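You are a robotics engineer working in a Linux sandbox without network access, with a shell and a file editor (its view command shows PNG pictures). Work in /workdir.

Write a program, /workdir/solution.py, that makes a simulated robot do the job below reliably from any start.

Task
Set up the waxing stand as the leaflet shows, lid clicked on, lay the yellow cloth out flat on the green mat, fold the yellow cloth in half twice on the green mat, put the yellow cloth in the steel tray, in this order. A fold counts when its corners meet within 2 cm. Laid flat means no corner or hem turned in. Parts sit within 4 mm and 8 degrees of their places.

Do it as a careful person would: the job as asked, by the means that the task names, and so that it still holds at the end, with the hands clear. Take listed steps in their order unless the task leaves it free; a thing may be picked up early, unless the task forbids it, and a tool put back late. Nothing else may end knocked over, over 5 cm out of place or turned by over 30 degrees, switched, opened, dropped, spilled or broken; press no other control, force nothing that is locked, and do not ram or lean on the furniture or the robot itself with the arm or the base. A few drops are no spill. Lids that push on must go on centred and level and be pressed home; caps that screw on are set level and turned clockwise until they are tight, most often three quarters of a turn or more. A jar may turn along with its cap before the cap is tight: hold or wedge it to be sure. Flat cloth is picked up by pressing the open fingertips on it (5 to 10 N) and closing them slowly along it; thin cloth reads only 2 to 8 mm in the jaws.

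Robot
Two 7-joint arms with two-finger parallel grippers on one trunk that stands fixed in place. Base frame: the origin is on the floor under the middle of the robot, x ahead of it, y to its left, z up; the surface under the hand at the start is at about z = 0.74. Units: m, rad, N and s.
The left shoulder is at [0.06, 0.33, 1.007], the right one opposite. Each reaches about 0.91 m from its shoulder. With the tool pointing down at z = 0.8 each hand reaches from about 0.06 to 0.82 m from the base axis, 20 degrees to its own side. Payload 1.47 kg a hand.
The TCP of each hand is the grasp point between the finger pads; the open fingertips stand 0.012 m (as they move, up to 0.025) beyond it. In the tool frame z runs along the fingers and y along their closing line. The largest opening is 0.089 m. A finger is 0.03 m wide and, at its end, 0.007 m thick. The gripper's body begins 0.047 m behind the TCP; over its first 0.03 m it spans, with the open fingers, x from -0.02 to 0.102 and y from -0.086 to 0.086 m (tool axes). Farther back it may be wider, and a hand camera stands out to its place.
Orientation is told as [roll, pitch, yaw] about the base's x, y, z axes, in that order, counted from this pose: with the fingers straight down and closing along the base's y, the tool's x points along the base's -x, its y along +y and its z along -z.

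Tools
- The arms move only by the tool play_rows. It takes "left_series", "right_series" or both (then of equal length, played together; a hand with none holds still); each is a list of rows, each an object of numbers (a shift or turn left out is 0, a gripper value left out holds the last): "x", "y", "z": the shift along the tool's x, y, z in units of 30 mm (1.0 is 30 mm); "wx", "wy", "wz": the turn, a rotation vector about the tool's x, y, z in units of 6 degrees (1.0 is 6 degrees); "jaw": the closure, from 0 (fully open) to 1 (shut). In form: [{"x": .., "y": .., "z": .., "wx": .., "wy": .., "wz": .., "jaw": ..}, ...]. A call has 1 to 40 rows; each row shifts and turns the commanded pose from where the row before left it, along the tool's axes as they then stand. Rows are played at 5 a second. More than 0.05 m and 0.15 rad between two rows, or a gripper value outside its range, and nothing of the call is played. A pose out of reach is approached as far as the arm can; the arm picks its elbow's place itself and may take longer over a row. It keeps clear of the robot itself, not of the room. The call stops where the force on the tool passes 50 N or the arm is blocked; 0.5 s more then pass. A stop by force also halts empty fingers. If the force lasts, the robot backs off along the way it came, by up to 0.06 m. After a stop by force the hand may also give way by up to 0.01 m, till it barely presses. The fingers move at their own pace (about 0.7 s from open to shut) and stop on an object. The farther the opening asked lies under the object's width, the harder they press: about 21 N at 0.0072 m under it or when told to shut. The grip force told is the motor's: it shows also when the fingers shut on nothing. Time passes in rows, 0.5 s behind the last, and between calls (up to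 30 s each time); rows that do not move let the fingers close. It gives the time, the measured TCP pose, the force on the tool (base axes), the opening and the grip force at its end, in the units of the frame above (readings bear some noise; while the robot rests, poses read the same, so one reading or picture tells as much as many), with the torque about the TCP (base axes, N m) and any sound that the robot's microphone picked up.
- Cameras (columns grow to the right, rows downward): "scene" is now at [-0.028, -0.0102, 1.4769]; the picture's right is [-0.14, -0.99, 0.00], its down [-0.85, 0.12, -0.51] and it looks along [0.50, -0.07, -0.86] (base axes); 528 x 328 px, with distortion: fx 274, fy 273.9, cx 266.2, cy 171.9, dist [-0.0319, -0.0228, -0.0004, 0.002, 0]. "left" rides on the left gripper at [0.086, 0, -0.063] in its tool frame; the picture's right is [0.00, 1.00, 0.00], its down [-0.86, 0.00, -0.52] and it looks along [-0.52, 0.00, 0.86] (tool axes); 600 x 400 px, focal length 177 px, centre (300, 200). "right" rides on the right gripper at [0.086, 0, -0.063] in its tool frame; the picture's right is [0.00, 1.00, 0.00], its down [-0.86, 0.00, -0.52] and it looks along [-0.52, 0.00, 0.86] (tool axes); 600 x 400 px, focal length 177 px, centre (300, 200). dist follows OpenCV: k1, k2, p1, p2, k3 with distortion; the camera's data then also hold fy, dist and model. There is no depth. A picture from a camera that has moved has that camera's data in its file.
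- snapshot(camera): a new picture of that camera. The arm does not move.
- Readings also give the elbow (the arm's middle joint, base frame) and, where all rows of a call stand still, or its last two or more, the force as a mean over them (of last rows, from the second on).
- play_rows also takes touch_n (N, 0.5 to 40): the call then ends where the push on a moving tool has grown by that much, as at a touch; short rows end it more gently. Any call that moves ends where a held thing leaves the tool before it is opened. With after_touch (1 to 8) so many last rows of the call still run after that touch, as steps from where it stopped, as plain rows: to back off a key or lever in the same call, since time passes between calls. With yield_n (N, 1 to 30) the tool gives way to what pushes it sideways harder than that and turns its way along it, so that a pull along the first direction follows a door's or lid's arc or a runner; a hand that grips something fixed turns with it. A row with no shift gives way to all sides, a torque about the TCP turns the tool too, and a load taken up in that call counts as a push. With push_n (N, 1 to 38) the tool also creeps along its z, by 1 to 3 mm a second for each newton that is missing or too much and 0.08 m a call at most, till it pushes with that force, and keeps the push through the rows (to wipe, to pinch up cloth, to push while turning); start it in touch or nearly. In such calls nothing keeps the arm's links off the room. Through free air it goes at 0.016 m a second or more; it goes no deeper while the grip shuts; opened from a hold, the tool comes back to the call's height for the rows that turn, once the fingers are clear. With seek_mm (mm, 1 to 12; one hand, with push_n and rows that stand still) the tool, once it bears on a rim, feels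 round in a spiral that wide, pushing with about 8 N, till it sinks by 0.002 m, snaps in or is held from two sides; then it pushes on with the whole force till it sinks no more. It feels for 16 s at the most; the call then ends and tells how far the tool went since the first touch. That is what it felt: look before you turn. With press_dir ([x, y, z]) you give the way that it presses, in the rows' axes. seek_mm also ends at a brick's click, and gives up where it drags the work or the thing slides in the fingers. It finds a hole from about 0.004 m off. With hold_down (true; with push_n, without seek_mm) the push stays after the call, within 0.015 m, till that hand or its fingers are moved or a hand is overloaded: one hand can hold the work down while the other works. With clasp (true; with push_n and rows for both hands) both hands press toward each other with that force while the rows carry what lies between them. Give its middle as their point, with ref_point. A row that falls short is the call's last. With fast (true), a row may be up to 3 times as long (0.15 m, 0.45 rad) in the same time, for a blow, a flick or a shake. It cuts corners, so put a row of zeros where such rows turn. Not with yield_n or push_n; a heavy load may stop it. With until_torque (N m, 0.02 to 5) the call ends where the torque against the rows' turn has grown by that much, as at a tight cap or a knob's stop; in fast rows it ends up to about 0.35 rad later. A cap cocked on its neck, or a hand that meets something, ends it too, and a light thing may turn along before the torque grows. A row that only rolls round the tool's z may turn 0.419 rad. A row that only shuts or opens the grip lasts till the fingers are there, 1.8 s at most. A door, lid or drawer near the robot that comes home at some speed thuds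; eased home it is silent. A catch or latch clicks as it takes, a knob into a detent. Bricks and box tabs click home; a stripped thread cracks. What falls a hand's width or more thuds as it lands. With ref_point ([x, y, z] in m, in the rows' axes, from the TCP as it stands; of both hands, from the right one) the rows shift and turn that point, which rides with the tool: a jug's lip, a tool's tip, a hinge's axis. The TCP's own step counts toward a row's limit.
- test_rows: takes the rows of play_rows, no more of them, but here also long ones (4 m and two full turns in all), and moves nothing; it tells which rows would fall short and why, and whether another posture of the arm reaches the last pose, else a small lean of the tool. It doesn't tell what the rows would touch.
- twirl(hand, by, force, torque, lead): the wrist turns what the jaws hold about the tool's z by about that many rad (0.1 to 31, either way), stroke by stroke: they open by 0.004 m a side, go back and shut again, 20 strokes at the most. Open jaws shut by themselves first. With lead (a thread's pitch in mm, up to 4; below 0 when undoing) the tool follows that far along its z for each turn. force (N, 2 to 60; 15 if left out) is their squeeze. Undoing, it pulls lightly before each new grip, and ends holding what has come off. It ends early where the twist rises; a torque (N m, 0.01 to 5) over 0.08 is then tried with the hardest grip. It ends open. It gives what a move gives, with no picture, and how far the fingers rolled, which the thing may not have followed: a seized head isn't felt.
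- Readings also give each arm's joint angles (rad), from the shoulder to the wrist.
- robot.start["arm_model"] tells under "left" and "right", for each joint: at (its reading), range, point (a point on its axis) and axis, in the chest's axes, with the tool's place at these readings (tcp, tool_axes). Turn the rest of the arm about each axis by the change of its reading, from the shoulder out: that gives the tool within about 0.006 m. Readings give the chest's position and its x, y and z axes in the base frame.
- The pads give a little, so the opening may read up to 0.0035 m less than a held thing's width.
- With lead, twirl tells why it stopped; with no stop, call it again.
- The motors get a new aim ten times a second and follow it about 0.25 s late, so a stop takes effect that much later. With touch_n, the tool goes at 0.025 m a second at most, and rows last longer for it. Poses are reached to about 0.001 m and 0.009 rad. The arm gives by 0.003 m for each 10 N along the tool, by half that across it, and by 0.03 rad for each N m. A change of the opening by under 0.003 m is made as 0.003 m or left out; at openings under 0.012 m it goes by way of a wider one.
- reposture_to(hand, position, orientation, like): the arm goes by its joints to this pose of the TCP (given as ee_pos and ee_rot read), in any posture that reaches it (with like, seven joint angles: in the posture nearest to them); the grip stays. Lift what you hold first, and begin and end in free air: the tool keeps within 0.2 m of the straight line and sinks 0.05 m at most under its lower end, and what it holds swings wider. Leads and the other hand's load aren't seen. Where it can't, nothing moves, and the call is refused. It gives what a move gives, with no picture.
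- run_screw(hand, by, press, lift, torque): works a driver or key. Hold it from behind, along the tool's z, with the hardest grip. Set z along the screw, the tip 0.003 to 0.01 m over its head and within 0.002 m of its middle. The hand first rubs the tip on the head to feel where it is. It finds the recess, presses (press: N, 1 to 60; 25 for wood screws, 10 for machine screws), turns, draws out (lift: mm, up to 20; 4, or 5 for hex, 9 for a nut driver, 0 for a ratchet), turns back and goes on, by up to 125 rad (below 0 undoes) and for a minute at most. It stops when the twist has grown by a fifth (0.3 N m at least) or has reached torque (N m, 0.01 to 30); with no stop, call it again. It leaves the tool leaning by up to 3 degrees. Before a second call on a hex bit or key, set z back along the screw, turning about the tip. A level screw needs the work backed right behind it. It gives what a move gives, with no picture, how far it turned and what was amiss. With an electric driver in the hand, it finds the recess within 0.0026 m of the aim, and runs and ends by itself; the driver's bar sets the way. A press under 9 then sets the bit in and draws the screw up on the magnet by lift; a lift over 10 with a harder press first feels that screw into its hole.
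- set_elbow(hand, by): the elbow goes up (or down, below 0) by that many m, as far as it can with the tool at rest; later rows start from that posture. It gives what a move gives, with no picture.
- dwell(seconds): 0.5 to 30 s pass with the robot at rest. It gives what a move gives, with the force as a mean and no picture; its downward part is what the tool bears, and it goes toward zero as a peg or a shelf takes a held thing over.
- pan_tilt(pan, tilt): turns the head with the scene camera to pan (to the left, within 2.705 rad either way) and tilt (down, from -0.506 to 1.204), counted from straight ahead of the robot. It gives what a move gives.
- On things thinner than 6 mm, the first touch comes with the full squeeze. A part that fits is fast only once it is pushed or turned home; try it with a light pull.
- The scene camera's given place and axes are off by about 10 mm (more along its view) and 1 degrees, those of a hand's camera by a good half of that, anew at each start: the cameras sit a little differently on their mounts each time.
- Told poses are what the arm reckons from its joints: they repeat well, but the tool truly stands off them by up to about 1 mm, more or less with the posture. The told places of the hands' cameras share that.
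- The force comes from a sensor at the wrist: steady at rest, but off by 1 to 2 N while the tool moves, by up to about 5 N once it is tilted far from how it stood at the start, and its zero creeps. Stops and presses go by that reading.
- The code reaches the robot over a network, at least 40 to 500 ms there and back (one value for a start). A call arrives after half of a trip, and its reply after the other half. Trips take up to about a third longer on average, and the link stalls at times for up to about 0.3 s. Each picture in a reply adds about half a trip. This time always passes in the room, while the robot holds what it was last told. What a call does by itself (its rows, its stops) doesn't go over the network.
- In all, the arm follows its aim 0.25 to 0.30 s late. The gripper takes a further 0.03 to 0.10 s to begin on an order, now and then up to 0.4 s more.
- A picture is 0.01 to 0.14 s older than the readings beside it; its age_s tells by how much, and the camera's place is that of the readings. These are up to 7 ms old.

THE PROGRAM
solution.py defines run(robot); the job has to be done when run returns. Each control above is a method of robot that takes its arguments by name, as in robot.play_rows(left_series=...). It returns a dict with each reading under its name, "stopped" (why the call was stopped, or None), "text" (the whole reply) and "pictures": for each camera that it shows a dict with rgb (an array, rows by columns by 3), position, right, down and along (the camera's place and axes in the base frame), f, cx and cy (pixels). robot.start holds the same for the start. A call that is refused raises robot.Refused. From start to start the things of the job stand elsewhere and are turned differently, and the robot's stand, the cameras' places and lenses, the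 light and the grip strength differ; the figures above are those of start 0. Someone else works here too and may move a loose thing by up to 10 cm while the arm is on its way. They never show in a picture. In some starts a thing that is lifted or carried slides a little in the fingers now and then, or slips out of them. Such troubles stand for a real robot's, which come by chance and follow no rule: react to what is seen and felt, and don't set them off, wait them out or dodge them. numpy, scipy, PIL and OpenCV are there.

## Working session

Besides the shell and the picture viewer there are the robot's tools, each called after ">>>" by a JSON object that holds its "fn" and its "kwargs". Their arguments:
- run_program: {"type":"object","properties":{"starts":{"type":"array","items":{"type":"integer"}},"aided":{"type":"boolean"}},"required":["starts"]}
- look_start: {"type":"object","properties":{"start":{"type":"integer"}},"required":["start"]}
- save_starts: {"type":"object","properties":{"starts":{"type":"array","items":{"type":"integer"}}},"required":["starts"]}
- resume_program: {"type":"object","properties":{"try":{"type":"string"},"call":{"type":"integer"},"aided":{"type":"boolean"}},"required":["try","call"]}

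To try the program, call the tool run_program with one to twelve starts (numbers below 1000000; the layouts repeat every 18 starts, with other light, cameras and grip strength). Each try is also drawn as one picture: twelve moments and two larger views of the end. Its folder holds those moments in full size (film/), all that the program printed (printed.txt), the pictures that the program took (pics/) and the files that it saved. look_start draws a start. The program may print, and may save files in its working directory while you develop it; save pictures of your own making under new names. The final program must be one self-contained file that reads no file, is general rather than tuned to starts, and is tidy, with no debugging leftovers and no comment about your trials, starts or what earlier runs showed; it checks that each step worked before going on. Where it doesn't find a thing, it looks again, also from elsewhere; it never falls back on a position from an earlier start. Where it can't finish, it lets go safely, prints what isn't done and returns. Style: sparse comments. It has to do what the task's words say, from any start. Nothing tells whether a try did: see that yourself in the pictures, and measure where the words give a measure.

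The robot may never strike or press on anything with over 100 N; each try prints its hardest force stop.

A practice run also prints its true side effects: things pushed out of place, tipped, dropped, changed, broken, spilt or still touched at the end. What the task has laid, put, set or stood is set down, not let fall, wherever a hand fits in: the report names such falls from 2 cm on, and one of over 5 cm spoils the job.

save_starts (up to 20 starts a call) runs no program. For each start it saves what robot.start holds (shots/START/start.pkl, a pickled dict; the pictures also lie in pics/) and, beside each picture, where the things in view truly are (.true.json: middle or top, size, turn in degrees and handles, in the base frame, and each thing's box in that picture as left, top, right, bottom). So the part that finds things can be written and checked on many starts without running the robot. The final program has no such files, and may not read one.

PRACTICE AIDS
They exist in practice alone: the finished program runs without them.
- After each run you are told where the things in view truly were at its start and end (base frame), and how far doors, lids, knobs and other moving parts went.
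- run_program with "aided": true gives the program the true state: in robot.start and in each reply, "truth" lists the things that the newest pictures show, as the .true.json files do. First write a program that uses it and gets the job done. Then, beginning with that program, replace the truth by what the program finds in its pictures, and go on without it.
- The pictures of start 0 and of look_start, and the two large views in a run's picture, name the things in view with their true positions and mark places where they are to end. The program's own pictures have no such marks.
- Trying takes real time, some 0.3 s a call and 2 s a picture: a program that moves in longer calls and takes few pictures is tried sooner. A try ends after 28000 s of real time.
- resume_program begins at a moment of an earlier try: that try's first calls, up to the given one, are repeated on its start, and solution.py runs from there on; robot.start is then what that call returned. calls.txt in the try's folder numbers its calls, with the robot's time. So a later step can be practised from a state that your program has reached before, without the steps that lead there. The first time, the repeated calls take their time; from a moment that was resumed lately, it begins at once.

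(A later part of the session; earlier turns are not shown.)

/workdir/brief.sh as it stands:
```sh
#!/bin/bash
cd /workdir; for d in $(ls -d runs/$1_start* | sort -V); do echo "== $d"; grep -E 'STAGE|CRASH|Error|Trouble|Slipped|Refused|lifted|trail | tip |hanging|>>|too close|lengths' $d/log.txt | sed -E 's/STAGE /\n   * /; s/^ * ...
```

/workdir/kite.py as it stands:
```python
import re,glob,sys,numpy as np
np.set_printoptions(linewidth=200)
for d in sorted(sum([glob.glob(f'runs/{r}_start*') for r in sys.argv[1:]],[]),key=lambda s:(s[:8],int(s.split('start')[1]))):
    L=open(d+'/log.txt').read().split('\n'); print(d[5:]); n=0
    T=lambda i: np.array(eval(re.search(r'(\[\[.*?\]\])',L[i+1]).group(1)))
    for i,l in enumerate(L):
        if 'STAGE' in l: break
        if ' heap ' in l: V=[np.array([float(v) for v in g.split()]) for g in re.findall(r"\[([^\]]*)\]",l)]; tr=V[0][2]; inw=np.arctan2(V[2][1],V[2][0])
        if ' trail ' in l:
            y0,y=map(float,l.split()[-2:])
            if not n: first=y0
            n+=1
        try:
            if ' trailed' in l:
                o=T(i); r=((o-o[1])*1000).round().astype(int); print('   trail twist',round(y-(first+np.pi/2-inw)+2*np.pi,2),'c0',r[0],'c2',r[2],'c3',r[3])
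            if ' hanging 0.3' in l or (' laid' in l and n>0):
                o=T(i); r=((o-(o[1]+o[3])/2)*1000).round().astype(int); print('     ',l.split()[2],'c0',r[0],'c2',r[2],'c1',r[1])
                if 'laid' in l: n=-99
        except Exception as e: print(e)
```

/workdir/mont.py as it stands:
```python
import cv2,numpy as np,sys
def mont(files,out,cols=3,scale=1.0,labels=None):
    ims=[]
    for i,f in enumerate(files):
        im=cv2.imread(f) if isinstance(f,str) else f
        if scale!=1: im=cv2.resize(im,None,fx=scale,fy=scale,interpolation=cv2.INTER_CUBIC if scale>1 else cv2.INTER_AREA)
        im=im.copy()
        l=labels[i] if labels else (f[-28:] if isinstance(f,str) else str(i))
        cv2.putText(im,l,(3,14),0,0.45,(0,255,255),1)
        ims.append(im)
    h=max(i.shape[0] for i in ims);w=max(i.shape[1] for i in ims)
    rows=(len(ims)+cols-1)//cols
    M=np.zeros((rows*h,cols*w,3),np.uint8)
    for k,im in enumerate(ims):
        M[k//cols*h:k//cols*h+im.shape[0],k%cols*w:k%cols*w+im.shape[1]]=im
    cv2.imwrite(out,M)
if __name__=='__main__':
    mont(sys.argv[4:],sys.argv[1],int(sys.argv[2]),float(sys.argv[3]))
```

>>> {"fn": "run_program", "kwargs": {"starts": [0,1,2,3,8,9,10,11,12,13,15,17], "aided": true}}

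```text
start 0: the program ran to its end; ended at 130 s after 60 calls; force stops 0; side effects: none; picture: runs/096_start0/film.png
truly, at the start (base frame, m): wax pot middle [0.537, 0.386, 0.769], turned -16.0 degrees; felt dauber middle [0.383, 0.382, 0.777], turned -5.0 degrees; billet rest middle [0.43, 0.245, 0.767], turned 23.0 degrees; billet rest middle [0.6, 0.287, 0.767], turned -104.0 degrees; sample billet middle [0.55, 0.465, 0.752], turned 175.0 degrees; pot lid middle [0.51, 0.237, 0.748], turned -161.0 degrees; yellow cloth middle [0.429, -0.445, 0.763], its own corners [[0.423, -0.402, 0.745], [0.339, -0.497, 0.774], [0.42, -0.467, 0.774], [0.565, -0.412, 0.741]], 28% lying open; green mat top [0.435, -0.055, 0.743], turned -90.0 degrees; wax tray top [0.403, -0.431, 0.744], turned -117.0 degrees; steel tray middle [0.403, -0.431, 0.752], turned -117.0 degrees; leaflet middle [0.789, 0.153, 0.873], turned -90.0 degrees
truly, at the end (base frame, m): wax pot middle [0.537, 0.386, 0.769], turned -16.0 degrees; felt dauber middle [0.383, 0.382, 0.777], turned -5.0 degrees; billet rest middle [0.43, 0.245, 0.767], turned 23.0 degrees; billet rest middle [0.6, 0.287, 0.767], turned -104.0 degrees; sample billet middle [0.55, 0.465, 0.752], turned 175.0 degrees; pot lid middle [0.51, 0.237, 0.748], turned -161.0 degrees; yellow cloth middle [0.438, -0.099, 0.751], its own corners [[0.49, -0.021, 0.744], [0.521, -0.048, 0.745], [0.477, 0.026, 0.744], [0.351, -0.175, 0.746]], 32% lying open; green mat top [0.435, -0.055, 0.743], turned -90.0 degrees; wax tray top [0.403, -0.431, 0.744], turned -117.0 degrees; steel tray middle [0.403, -0.431, 0.752], turned -117.0 degrees; leaflet middle [0.789, 0.153, 0.873], turned -90.0 degrees

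start 1: the program ran to its end; ended at 206 s after 86 calls; force stops 0; side effects: none; picture: runs/096_start1/film.png
truly, at the start (base frame, m): wax pot middle [0.611, 0.297, 0.769], turned 100.0 degrees; felt dauber middle [0.787, 0.364, 0.777], turned -57.0 degrees; billet rest middle [0.67, 0.366, 0.767], turned 3.0 degrees; billet rest middle [0.548, 0.354, 0.767], turned 21.0 degrees; sample billet middle [0.752, 0.532, 0.752], turned 158.0 degrees; pot lid middle [0.632, 0.469, 0.748], turned 85.0 degrees; yellow cloth middle [0.579, -0.31, 0.763], its own corners [[0.543, -0.287, 0.745], [0.561, -0.412, 0.774], [0.59, -0.331, 0.774], [0.642, -0.185, 0.741]], 28% lying open; green mat top [0.585, 0.045, 0.743], turned -90.0 degrees; steel tray middle [0.551, -0.322, 0.752], turned -67.0 degrees
truly, at the end (base frame, m): wax pot middle [0.611, 0.297, 0.769], turned 100.0 degrees; felt dauber middle [0.787, 0.364, 0.777], turned -57.0 degrees; billet rest middle [0.67, 0.366, 0.767], turned 3.0 degrees; billet rest middle [0.548, 0.354, 0.767], turned 21.0 degrees; sample billet middle [0.752, 0.532, 0.752], turned 158.0 degrees; pot lid middle [0.632, 0.469, 0.748], turned 85.0 degrees; yellow cloth middle [0.544, 0.029, 0.744], its own corners [[0.392, -0.121, 0.744], [0.415, 0.194, 0.744], [0.706, 0.178, 0.744], [0.689, -0.136, 0.752]], 96% lying open; green mat top [0.585, 0.045, 0.743], turned -90.0 degrees; wax tray top [0.551, -0.322, 0.744], turned -67.0 degrees; steel tray middle [0.551, -0.322, 0.752], turned -67.0 degrees; leaflet middle [0.961, 0.299, 0.873], turned -91.0 degrees

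start 2: the program ran to its end; ended at 173 s after 77 calls; force stops 0; side effects: none; picture: runs/096_start2/film.png
truly, at the start (base frame, m): wax pot middle [0.701, 0.365, 0.769], turned 83.0 degrees; felt dauber middle [0.529, 0.352, 0.777], turned 49.0 degrees; billet rest middle [0.607, 0.37, 0.767], turned 159.0 degrees; billet rest middle [0.496, 0.576, 0.767], turned -34.0 degrees; sample billet middle [0.61, 0.521, 0.752], turned -78.0 degrees; pot lid middle [0.716, 0.48, 0.748], turned 97.0 degrees; yellow cloth middle [0.589, -0.305, 0.763], its own corners [[0.555, -0.279, 0.745], [0.562, -0.406, 0.774], [0.598, -0.327, 0.775], [0.662, -0.186, 0.741]], 28% lying open; green mat top [0.535, 0.045, 0.743], turned -90.0 degrees; steel tray middle [0.56, -0.314, 0.752], turned -72.0 degrees
truly, at the end (base frame, m): wax pot middle [0.701, 0.365, 0.769], turned 83.0 degrees; felt dauber middle [0.529, 0.352, 0.777], turned 49.0 degrees; billet rest middle [0.607, 0.37, 0.767], turned 159.0 degrees; billet rest middle [0.496, 0.576, 0.767], turned -34.0 degrees; sample billet middle [0.61, 0.521, 0.752], turned -78.0 degrees; pot lid middle [0.716, 0.48, 0.748], turned 97.0 degrees; yellow cloth middle [0.589, 0.001, 0.751], its own corners [[0.52, 0.005, 0.747], [0.622, 0.149, 0.76], [0.498, 0.044, 0.744], [0.664, -0.137, 0.744]], 32% lying open; green mat top [0.535, 0.045, 0.743], turned -90.0 degrees; wax tray top [0.56, -0.314, 0.744], turned -72.0 degrees; steel tray middle [0.56, -0.314, 0.752], turned -72.0 degrees; leaflet middle [0.874, 0.447, 0.873], turned -88.0 degrees

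start 3: the program ran to its end; ended at 240 s after 112 calls; force stops 0; side effects: none; picture: runs/096_start3/film.png
truly, at the start (base frame, m): wax pot middle [0.668, 0.324, 0.769], turned -151.0 degrees; felt dauber middle [0.482, 0.424, 0.777], turned -149.0 degrees; billet rest middle [0.518, 0.512, 0.767], turned -102.0 degrees; billet rest middle [0.57, 0.411, 0.767], turned -175.0 degrees; sample billet middle [0.655, 0.567, 0.752], turned -101.0 degrees; pot lid middle [0.642, 0.42, 0.748], turned -179.0 degrees; yellow cloth middle [0.484, -0.259, 0.763], its own corners [[0.457, -0.226, 0.745], [0.436, -0.351, 0.774], [0.489, -0.282, 0.774], [0.582, -0.158, 0.741]], 28% lying open; green mat top [0.485, 0.095, 0.743], turned -90.0 degrees; wax tray top [0.454, -0.261, 0.744], turned -84.0 degrees; steel tray middle [0.454, -0.261, 0.752], turned -84.0 degrees; leaflet middle [0.832, 0.356, 0.873], turned -86.0 degrees
truly, at the end (base frame, m): wax pot middle [0.668, 0.324, 0.769], turned -151.0 degrees; felt dauber middle [0.482, 0.424, 0.777], turned -149.0 degrees; billet rest middle [0.518, 0.512, 0.767], turned -102.0 degrees; billet rest middle [0.57, 0.411, 0.767], turned -175.0 degrees; sample billet middle [0.655, 0.567, 0.752], turned -101.0 degrees; pot lid middle [0.642, 0.42, 0.748], turned -179.0 degrees; yellow cloth middle [0.474, 0.093, 0.745], its own corners [[0.324, -0.067, 0.746], [0.334, 0.23, 0.746], [0.62, 0.253, 0.744], [0.633, -0.059, 0.744]], 91% lying open; green mat top [0.485, 0.095, 0.743], turned -90.0 degrees; wax tray top [0.454, -0.261, 0.744], turned -84.0 degrees; steel tray middle [0.454, -0.261, 0.752], turned -84.0 degrees; leaflet middle [0.832, 0.356, 0.873], turned -86.0 degrees

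start 8: the program ran to its end; ended at 188 s after 95 calls; force stops 0; side effects: none; picture: runs/096_start8/film.png
truly, at the start (base frame, m): wax pot middle [0.471, 0.232, 0.769], turned -89.0 degrees; felt dauber middle [0.387, 0.569, 0.777], turned -8.0 degrees; billet rest middle [0.611, 0.266, 0.767], turned -148.0 degrees; billet rest middle [0.477, 0.403, 0.767], turned 87.0 degrees; sample billet middle [0.57, 0.505, 0.752], turned 125.0 degrees; pot lid middle [0.507, 0.325, 0.748], turned -149.0 degrees; yellow cloth middle [0.564, -0.359, 0.763], its own corners [[0.53, -0.333, 0.745], [0.536, -0.46, 0.774], [0.573, -0.382, 0.775], [0.639, -0.241, 0.741]], 28% lying open; green mat top [0.485, -0.005, 0.743], turned -90.0 degrees; wax tray top [0.535, -0.368, 0.744], turned -72.0 degrees; steel tray middle [0.535, -0.368, 0.752], turned -72.0 degrees
truly, at the end (base frame, m): wax pot middle [0.471, 0.232, 0.769], turned -89.0 degrees; felt dauber middle [0.387, 0.569, 0.777], turned -8.0 degrees; billet rest middle [0.611, 0.266, 0.767], turned -148.0 degrees; billet rest middle [0.477, 0.403, 0.767], turned 87.0 degrees; sample billet middle [0.57, 0.505, 0.752], turned 125.0 degrees; pot lid middle [0.507, 0.325, 0.748], turned -149.0 degrees; yellow cloth middle [0.469, -0.015, 0.745], its own corners [[0.324, -0.172, 0.744], [0.322, 0.145, 0.744], [0.622, 0.14, 0.745], [0.621, -0.175, 0.744]], 95% lying open; green mat top [0.485, -0.005, 0.743], turned -90.0 degrees; wax tray top [0.535, -0.368, 0.744], turned -72.0 degrees; steel tray middle [0.535, -0.368, 0.752], turned -72.0 degrees; leaflet middle [0.845, 0.336, 0.873], turned -94.0 degrees

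start 9: the program ran to its end; ended at 225 s after 117 calls; force stops 0; side effects: none; picture: runs/096_start9/film.png
truly, at the start (base frame, m): wax pot middle [0.485, 0.148, 0.769], turned -152.0 degrees; felt dauber middle [0.293, 0.392, 0.777], turned 164.0 degrees; billet rest middle [0.426, 0.244, 0.767], turned 126.0 degrees; billet rest middle [0.558, 0.216, 0.767], turned 167.0 degrees; sample billet middle [0.392, 0.393, 0.752], turned 78.0 degrees; pot lid middle [0.371, 0.15, 0.748], turned 165.0 degrees; yellow cloth middle [0.448, -0.466, 0.763], its own corners [[0.429, -0.427, 0.745], [0.38, -0.544, 0.774], [0.447, -0.49, 0.774], [0.566, -0.39, 0.741]], 28% lying open; green mat top [0.385, -0.105, 0.743], turned -90.0 degrees; leaflet middle [0.729, 0.172, 0.873], turned -80.0 degrees; steel tray middle [0.418, -0.461, 0.752], turned -98.0 degrees
truly, at the end (base frame, m): wax pot middle [0.485, 0.148, 0.769], turned -152.0 degrees; felt dauber middle [0.293, 0.392, 0.777], turned 164.0 degrees; billet rest middle [0.426, 0.244, 0.767], turned 126.0 degrees; billet rest middle [0.558, 0.216, 0.767], turned 167.0 degrees; sample billet middle [0.392, 0.393, 0.752], turned 78.0 degrees; pot lid middle [0.371, 0.15, 0.748], turned 165.0 degrees; yellow cloth middle [0.414, -0.116, 0.745], its own corners [[0.258, 0.036, 0.746], [0.569, 0.037, 0.745], [0.569, -0.268, 0.744], [0.258, -0.275, 0.744]], 95% lying open; green mat top [0.385, -0.105, 0.743], turned -90.0 degrees; wax tray top [0.418, -0.461, 0.744], turned -98.0 degrees; steel tray middle [0.418, -0.461, 0.752], turned -98.0 degrees; leaflet middle [0.729, 0.172, 0.873], turned -80.0 degrees

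start 10: the program ran to its end; ended at 240 s after 111 calls; force stops 0; side effects: none; picture: runs/096_start10/film.png
truly, at the start (base frame, m): wax pot middle [0.689, 0.415, 0.769], turned -100.0 degrees; felt dauber middle [0.52, 0.531, 0.777], turned 131.0 degrees; billet rest middle [0.529, 0.301, 0.767], turned -112.0 degrees; billet rest middle [0.659, 0.318, 0.767], turned -106.0 degrees; sample billet middle [0.657, 0.25, 0.752], turned 3.0 degrees; pot lid middle [0.588, 0.406, 0.748], turned 67.0 degrees; yellow cloth middle [0.496, -0.368, 0.763], its own corners [[0.472, -0.333, 0.745], [0.438, -0.454, 0.774], [0.498, -0.392, 0.774], [0.604, -0.28, 0.741]], 28% lying open; green mat top [0.535, -0.005, 0.743], turned -90.0 degrees; steel tray middle [0.466, -0.368, 0.752], turned -91.0 degrees
truly, at the end (base frame, m): wax pot middle [0.689, 0.415, 0.769], turned -100.0 degrees; felt dauber middle [0.52, 0.531, 0.777], turned 131.0 degrees; billet rest middle [0.529, 0.301, 0.767], turned -112.0 degrees; billet rest middle [0.659, 0.318, 0.767], turned -106.0 degrees; sample billet middle [0.657, 0.25, 0.752], turned 3.0 degrees; pot lid middle [0.588, 0.406, 0.748], turned 67.0 degrees; yellow cloth middle [0.494, -0.014, 0.746], its own corners [[0.625, 0.142, 0.756], [0.423, 0.135, 0.744], [0.367, -0.164, 0.744], [0.649, -0.168, 0.744]], 83% lying open; green mat top [0.535, -0.005, 0.743], turned -90.0 degrees; wax tray top [0.466, -0.368, 0.744], turned -91.0 degrees; steel tray middle [0.466, -0.368, 0.752], turned -91.0 degrees; leaflet middle [0.901, 0.297, 0.873], turned -87.0 degrees

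start 11: the program ran to its end; ended at 208 s after 89 calls; force stops 0; side effects: none; picture: runs/096_start11/film.png
truly, at the start (base frame, m): wax pot middle [0.614, 0.203, 0.769], turned -5.0 degrees; felt dauber middle [0.618, 0.379, 0.777], turned 164.0 degrees; billet rest middle [0.637, 0.287, 0.767], turned -31.0 degrees; billet rest middle [0.711, 0.268, 0.767], turned 129.0 degrees; sample billet middle [0.748, 0.431, 0.752], turned -36.0 degrees; pot lid middle [0.711, 0.193, 0.748], turned 0.0 degrees; yellow cloth middle [0.639, -0.41, 0.763], its own corners [[0.602, -0.388, 0.745], [0.623, -0.513, 0.774], [0.651, -0.431, 0.774], [0.699, -0.283, 0.741]], 28% lying open; green mat top [0.585, -0.055, 0.743], turned -90.0 degrees; steel tray middle [0.612, -0.422, 0.752], turned -66.0 degrees
truly, at the end (base frame, m): wax pot middle [0.614, 0.203, 0.769], turned -5.0 degrees; felt dauber middle [0.618, 0.379, 0.777], turned 164.0 degrees; billet rest middle [0.637, 0.287, 0.767], turned -31.0 degrees; billet rest middle [0.711, 0.268, 0.767], turned 129.0 degrees; sample billet middle [0.748, 0.431, 0.752], turned -36.0 degrees; pot lid middle [0.711, 0.193, 0.748], turned 0.0 degrees; yellow cloth middle [0.552, -0.067, 0.745], its own corners [[0.4, -0.218, 0.745], [0.401, 0.078, 0.744], [0.706, 0.089, 0.744], [0.704, -0.228, 0.744]], 93% lying open; green mat top [0.585, -0.055, 0.743], turned -90.0 degrees; wax tray top [0.612, -0.422, 0.744], turned -66.0 degrees; steel tray middle [0.612, -0.422, 0.752], turned -66.0 degrees; leaflet middle [0.943, 0.22, 0.873], turned -92.0 degrees

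start 12: the program ran to its end; ended at 187 s after 96 calls; force stops 0; side effects: none; picture: runs/096_start12/film.png
truly, at the start (base frame, m): wax pot middle [0.582, 0.282, 0.769], turned 9.0 degrees; felt dauber middle [0.607, 0.411, 0.777], turned -156.0 degrees; billet rest middle [0.574, 0.196, 0.767], turned 105.0 degrees; billet rest middle [0.786, 0.067, 0.767], turned 92.0 degrees; sample billet middle [0.707, 0.271, 0.752], turned -21.0 degrees; pot lid middle [0.728, 0.413, 0.748], turned -49.0 degrees; yellow cloth middle [0.616, -0.408, 0.763], its own corners [[0.575, -0.395, 0.745], [0.622, -0.512, 0.774], [0.632, -0.426, 0.775], [0.647, -0.272, 0.741]], 28% lying open; green mat top [0.535, -0.055, 0.743], turned -90.0 degrees; wax tray top [0.592, -0.426, 0.744], turned -53.0 degrees; steel tray middle [0.592, -0.426, 0.752], turned -53.0 degrees
truly, at the end (base frame, m): wax pot middle [0.582, 0.282, 0.769], turned 9.0 degrees; felt dauber middle [0.607, 0.411, 0.777], turned -156.0 degrees; billet rest middle [0.574, 0.196, 0.767], turned 105.0 degrees; billet rest middle [0.786, 0.067, 0.767], turned 92.0 degrees; sample billet middle [0.707, 0.271, 0.752], turned -21.0 degrees; pot lid middle [0.728, 0.413, 0.748], turned -49.0 degrees; yellow cloth middle [0.514, -0.066, 0.744], its own corners [[0.371, -0.221, 0.749], [0.372, 0.092, 0.748], [0.666, 0.09, 0.751], [0.669, -0.225, 0.744]], 95% lying open; green mat top [0.535, -0.055, 0.743], turned -90.0 degrees; wax tray top [0.592, -0.426, 0.744], turned -53.0 degrees; steel tray middle [0.592, -0.426, 0.752], turned -53.0 degrees; leaflet middle [0.902, 0.32, 0.873], turned -91.0 degrees

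start 13: the program ran to its end; ended at 228 s after 109 calls; force stops 0; side effects: none; picture: runs/096_start13/film.png
truly, at the start (base frame, m): wax pot middle [0.39, 0.065, 0.769], turned 144.0 degrees; felt dauber middle [0.352, 0.239, 0.777], turned 171.0 degrees; billet rest middle [0.474, 0.129, 0.767], turned 16.0 degrees; billet rest middle [0.513, 0.044, 0.767], turned 92.0 degrees; sample billet middle [0.462, 0.292, 0.752], turned -26.0 degrees; pot lid middle [0.39, 0.167, 0.748], turned 93.0 degrees; yellow cloth middle [0.413, -0.595, 0.763], its own corners [[0.402, -0.554, 0.745], [0.33, -0.658, 0.774], [0.407, -0.618, 0.774], [0.544, -0.546, 0.741]], 28% lying open; green mat top [0.385, -0.205, 0.743], turned -90.0 degrees; wax tray top [0.385, -0.585, 0.744], turned -110.0 degrees; steel tray middle [0.385, -0.585, 0.752], turned -110.0 degrees; leaflet middle [0.706, 0.082, 0.873], turned -84.0 degrees
truly, at the end (base frame, m): wax pot middle [0.39, 0.065, 0.769], turned 144.0 degrees; felt dauber middle [0.352, 0.239, 0.777], turned 171.0 degrees; billet rest middle [0.474, 0.129, 0.767], turned 16.0 degrees; billet rest middle [0.513, 0.044, 0.767], turned 92.0 degrees; sample billet middle [0.462, 0.292, 0.752], turned -26.0 degrees; pot lid middle [0.39, 0.167, 0.748], turned 93.0 degrees; yellow cloth middle [0.418, -0.217, 0.744], its own corners [[0.266, -0.073, 0.753], [0.564, -0.056, 0.744], [0.57, -0.373, 0.744], [0.26, -0.371, 0.744]], 96% lying open; green mat top [0.385, -0.205, 0.743], turned -90.0 degrees; wax tray top [0.385, -0.585, 0.744], turned -110.0 degrees; steel tray middle [0.385, -0.585, 0.752], turned -110.0 degrees; leaflet middle [0.706, 0.082, 0.873], turned -84.0 degrees

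start 15: the program ran to its end; ended at 225 s after 103 calls; force stops 0; side effects: none; picture: runs/096_start15/film.png
truly, at the start (base frame, m): wax pot middle [0.618, 0.297, 0.769], turned -79.0 degrees; felt dauber middle [0.806, 0.278, 0.777], turned -155.0 degrees; billet rest middle [0.751, 0.431, 0.767], turned -137.0 degrees; billet rest middle [0.618, 0.213, 0.767], turned -84.0 degrees; sample billet middle [0.627, 0.474, 0.752], turned 157.0 degrees; pot lid middle [0.714, 0.281, 0.748], turned 77.0 degrees; yellow cloth middle [0.678, -0.36, 0.763], its own corners [[0.659, -0.321, 0.745], [0.608, -0.437, 0.774], [0.676, -0.383, 0.774], [0.797, -0.286, 0.741]], 28% lying open; green mat top [0.635, -0.005, 0.743], turned -90.0 degrees; wax tray top [0.648, -0.355, 0.744], turned -99.0 degrees
truly, at the end (base frame, m): wax pot middle [0.618, 0.297, 0.769], turned -79.0 degrees; felt dauber middle [0.806, 0.278, 0.777], turned -155.0 degrees; billet rest middle [0.751, 0.431, 0.767], turned -137.0 degrees; billet rest middle [0.618, 0.213, 0.767], turned -84.0 degrees; sample billet middle [0.627, 0.474, 0.752], turned 157.0 degrees; pot lid middle [0.714, 0.281, 0.748], turned 77.0 degrees; yellow cloth middle [0.596, -0.021, 0.744], its own corners [[0.448, -0.173, 0.744], [0.455, 0.144, 0.746], [0.755, 0.123, 0.757], [0.741, -0.189, 0.745]], 96% lying open; green mat top [0.635, -0.005, 0.743], turned -90.0 degrees; wax tray top [0.648, -0.355, 0.744], turned -99.0 degrees; steel tray middle [0.648, -0.355, 0.752], turned -99.0 degrees; leaflet middle [0.982, 0.374, 0.873], turned -94.0 degrees

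start 17: the program ran to its end; ended at 185 s after 94 calls; force stops 0; side effects: none; picture: runs/096_start17/film.png
truly, at the start (base frame, m): wax pot middle [0.663, 0.2, 0.769], turned -87.0 degrees; felt dauber middle [0.683, 0.424, 0.777], turned 177.0 degrees; billet rest middle [0.796, 0.21, 0.767], turned 28.0 degrees; billet rest middle [0.88, 0.437, 0.767], turned -88.0 degrees; sample billet middle [0.722, 0.504, 0.752], turned 179.0 degrees; pot lid middle [0.678, 0.349, 0.748], turned 13.0 degrees; yellow cloth middle [0.692, -0.397, 0.763], its own corners [[0.659, -0.37, 0.745], [0.662, -0.496, 0.774], [0.7, -0.42, 0.775], [0.769, -0.28, 0.741]], 28% lying open; green mat top [0.685, -0.055, 0.743], turned -90.0 degrees; wax tray top [0.663, -0.405, 0.744], turned -74.0 degrees
truly, at the end (base frame, m): wax pot middle [0.663, 0.2, 0.769], turned -87.0 degrees; felt dauber middle [0.683, 0.424, 0.777], turned 177.0 degrees; billet rest middle [0.796, 0.21, 0.767], turned 28.0 degrees; billet rest middle [0.88, 0.437, 0.767], turned -88.0 degrees; sample billet middle [0.722, 0.504, 0.752], turned 179.0 degrees; pot lid middle [0.678, 0.349, 0.748], turned 13.0 degrees; yellow cloth middle [0.645, -0.058, 0.745], its own corners [[0.508, -0.218, 0.744], [0.491, 0.076, 0.744], [0.79, 0.104, 0.744], [0.804, -0.209, 0.744]], 91% lying open; green mat top [0.685, -0.055, 0.743], turned -90.0 degrees; wax tray top [0.663, -0.405, 0.744], turned -74.0 degrees; steel tray middle [0.663, -0.405, 0.752], turned -74.0 degrees
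```

```bash
cd /workdir && ./brief.sh 096; python3 kite.py 096; python3 sr.py 4 0.8 096_{0,1,2,3,8,9,10,11,12,13,15,17}:-1
```

```text
== runs/096_start0
#4 
   * variant 0.95 0.047;lifted [21];#16 trail -3.62 -4.59;tip True [84 68];lifted [21];hanging 0.349;tip True [148 144];#51    >> play_rows ['stopped in row 3 (right hand): the held thing left the tool; the commanded pose is now the measured one'];lifted [23];#52 
   * slipped open_up the cloth slipped out of the fingers;#60 
   * open_up open 0.32 [41 86 237 207 49 212];
== runs/096_start1
#5 
   * variant 1.3 0.032;lifted [88];#18 trail -2.76 -4.25;tip True [104 148];lifted [21];hanging 0.359;tip True [148 144];lifted [21];hanging 0.292;#73    >> play_rows ['stopped in row 2 (right hand): the held thing left the tool; the commanded pose is now the measured one'];#76 
   * open_up open 0.95 [315 291 315 298 433 429];#86 
   * smooth open 0.96 [316 291 315 297 434 429];
== runs/096_start2
#4 
   * variant 1.65 0.047;lifted [2];#15 trail -2.84 -3.88;tip False [64 144];#24 trail -3.88 -3.73;tip False [68 140];#33 trail -3.73 -4.73;tip True [80 128];lifted [2];hanging 0.345;tip True [120 80];lifted [36];#70 
   * slipped open_up the hands are in the way of each other;#77 
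   * open_up open 0.32 [177 163 246 202 45 290];
== runs/096_start3
#4 
   * variant 0.95 0.047;lifted [2];#14 trail -3.03 -4.59;tip False [8 8];#23 trail -4.59 -3.74;tip False [8 108];#32 trail -3.74 -4.74;tip False [60 120];#41 trail -4.74 -4.23;tip False [64 132];lifted [25];hanging 0.35;tip True [88 148];lifted [25];hanging 0.286;#101    >> play_rows ['stopped in row 2 (right hand): the held thing left the tool; the commanded pose is now the measured one'];#104 
   * open_up open 0.91 [304 284 312 309 437 417];#112 
   * smooth open 0.91 [297 287 312 309 436 416];
== runs/096_start8
#4 
   * variant 1.3 0.047;lifted [21];#16 trail -2.83 -4.23;tip True [80 140];#30    >> play_rows ['stopped in row 3 (left hand): the held thing left the tool; the commanded pose is now the measured one'];lifted [0.0];lifted [21];hanging 0.354;tip True [88 148];lifted [21];hanging 0.292;#81    >> play_rows ['stopped in row 2 (right hand): the held thing left the tool; the commanded pose is now the measured one'];#84 
   * open_up open 0.93 [315 299 315 297 431 437];#95 
   * smooth open 0.95 [317 300 315 297 431 438];
== runs/096_start9
#4 
   * variant 1.65 0.032;lifted [2];#15 trail -3.27 -3.88;tip False [100 88];#24 trail -3.88 -3.73;tip False [8 8];#33 trail -3.73 -4.73;tip False [8 8];#42 trail -4.73 -4.22;tip False [8 8];lifted [2];hanging 0.354;tip True [128 148];lifted [2];hanging 0.292;#103    >> play_rows ['stopped in row 2 (left hand): the held thing left the tool; the commanded pose is now the measured one'];#106 
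   * open_up open 0.94 [310 308 310 311 436 441];#117 
   * smooth open 0.95 [311 305 311 311 435 441];
== runs/096_start10
#4 
   * variant 0.95 0.047;lifted [2];#15 trail -3.15 -4.58;tip False [8 8];#24 trail -4.58 -3.73;tip False [8 8];#33 trail -3.73 -4.73;tip False [20 8];#42 trail -4.73 -4.22;tip False [12 8];lifted [2];hanging 0.342;tip True [108 120];lifted [2];hanging 0.292;#102 
   * open_up open 0.82 [202 312 280 311 405 379];#111 
   * smooth open 0.83 [202 304 282 311 400 378];
== runs/096_start11
#5 
   * variant 1.3 0.047;lifted [21];#18 trail -2.72 -4.26;tip True [148 108];lifted [23];hanging 0.36;tip True [100 140];lifted [21];hanging 0.292;#77    >> play_rows ['stopped in row 2 (right hand): the held thing left the tool; the commanded pose is now the measured one'];#80 
   * open_up open 0.92 [308 295 317 302 434 430];#89 
   * smooth open 0.93 [296 305 317 304 433 431];
== runs/096_start12
#5 
   * variant 1.65 0.047;lifted [19];#16 trail -2.53 -3.9;tip False [72 120];#25 trail -3.9 -3.75;tip True [84 104];lifted [19];hanging 0.342;tip True [116 144];lifted [17];hanging 0.292;#84    >> play_rows ['stopped in row 2 (left hand): the held thing left the tool; the commanded pose is now the measured one'];#87 
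   * open_up open 0.93 [314 295 315 301 431 436];#96 
   * smooth open 0.95 [313 294 315 298 429 434];
== runs/096_start13
#4 
   * variant 0.95 0.032;lifted [23];#16 trail -3.5 -4.61;tip False [8 8];#25 trail -4.61 -3.76;tip False [8 8];#34 trail -3.76 -4.76;tip True [84 136];lifted [2];hanging 0.36;tip True [148 148];lifted [2];hanging 0.291;#95    >> play_rows ['stopped in row 2 (right hand): the held thing left the tool; the commanded pose is now the measured one'];#98 
   * open_up open 0.95 [298 317 310 298 427 437];#109 
   * smooth open 0.96 [299 317 310 298 427 438];
== runs/096_start15
#4 
   * variant 1.3 0.047;lifted [2];#16 trail -3.3 -4.23;tip False [8 8];#25 trail -4.23 -3.73;tip False [72 120];#34 trail -3.73 -4.73;tip True [100 136];lifted [2];hanging 0.36;tip True [92 148];lifted [2];hanging 0.292;#92    >> play_rows ['stopped in row 2 (left hand): the held thing left the tool; the commanded pose is now the measured one'];#95 
   * open_up open 0.94 [315 299 313 292 425 437];#100    >> play_rows ['stopped in row 2 (right hand): the held thing left the tool; the commanded pose is now the measured one'];#103 
   * smooth open 0.96 [317 301 313 293 427 439];
== runs/096_start17
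#4 
   * variant 1.65 0.047;lifted [24];#16 trail -2.88 -3.91;tip True [144 64];lifted [2];hanging 0.346;tip True [104 144];lifted [2];hanging 0.292;#81    >> play_rows ['stopped in row 2 (left hand): the held thing left the tool; the commanded pose is now the measured one'];#84 
   * open_up open 0.91 [295 300 313 296 429 423];#94 
   * smooth open 0.91 [294 300 313 296 428 423];
096_start0
096_start1
096_start2
096_start3
096_start8
096_start9
096_start10
096_start11
096_start12
096_start13
096_start15
096_start17
```

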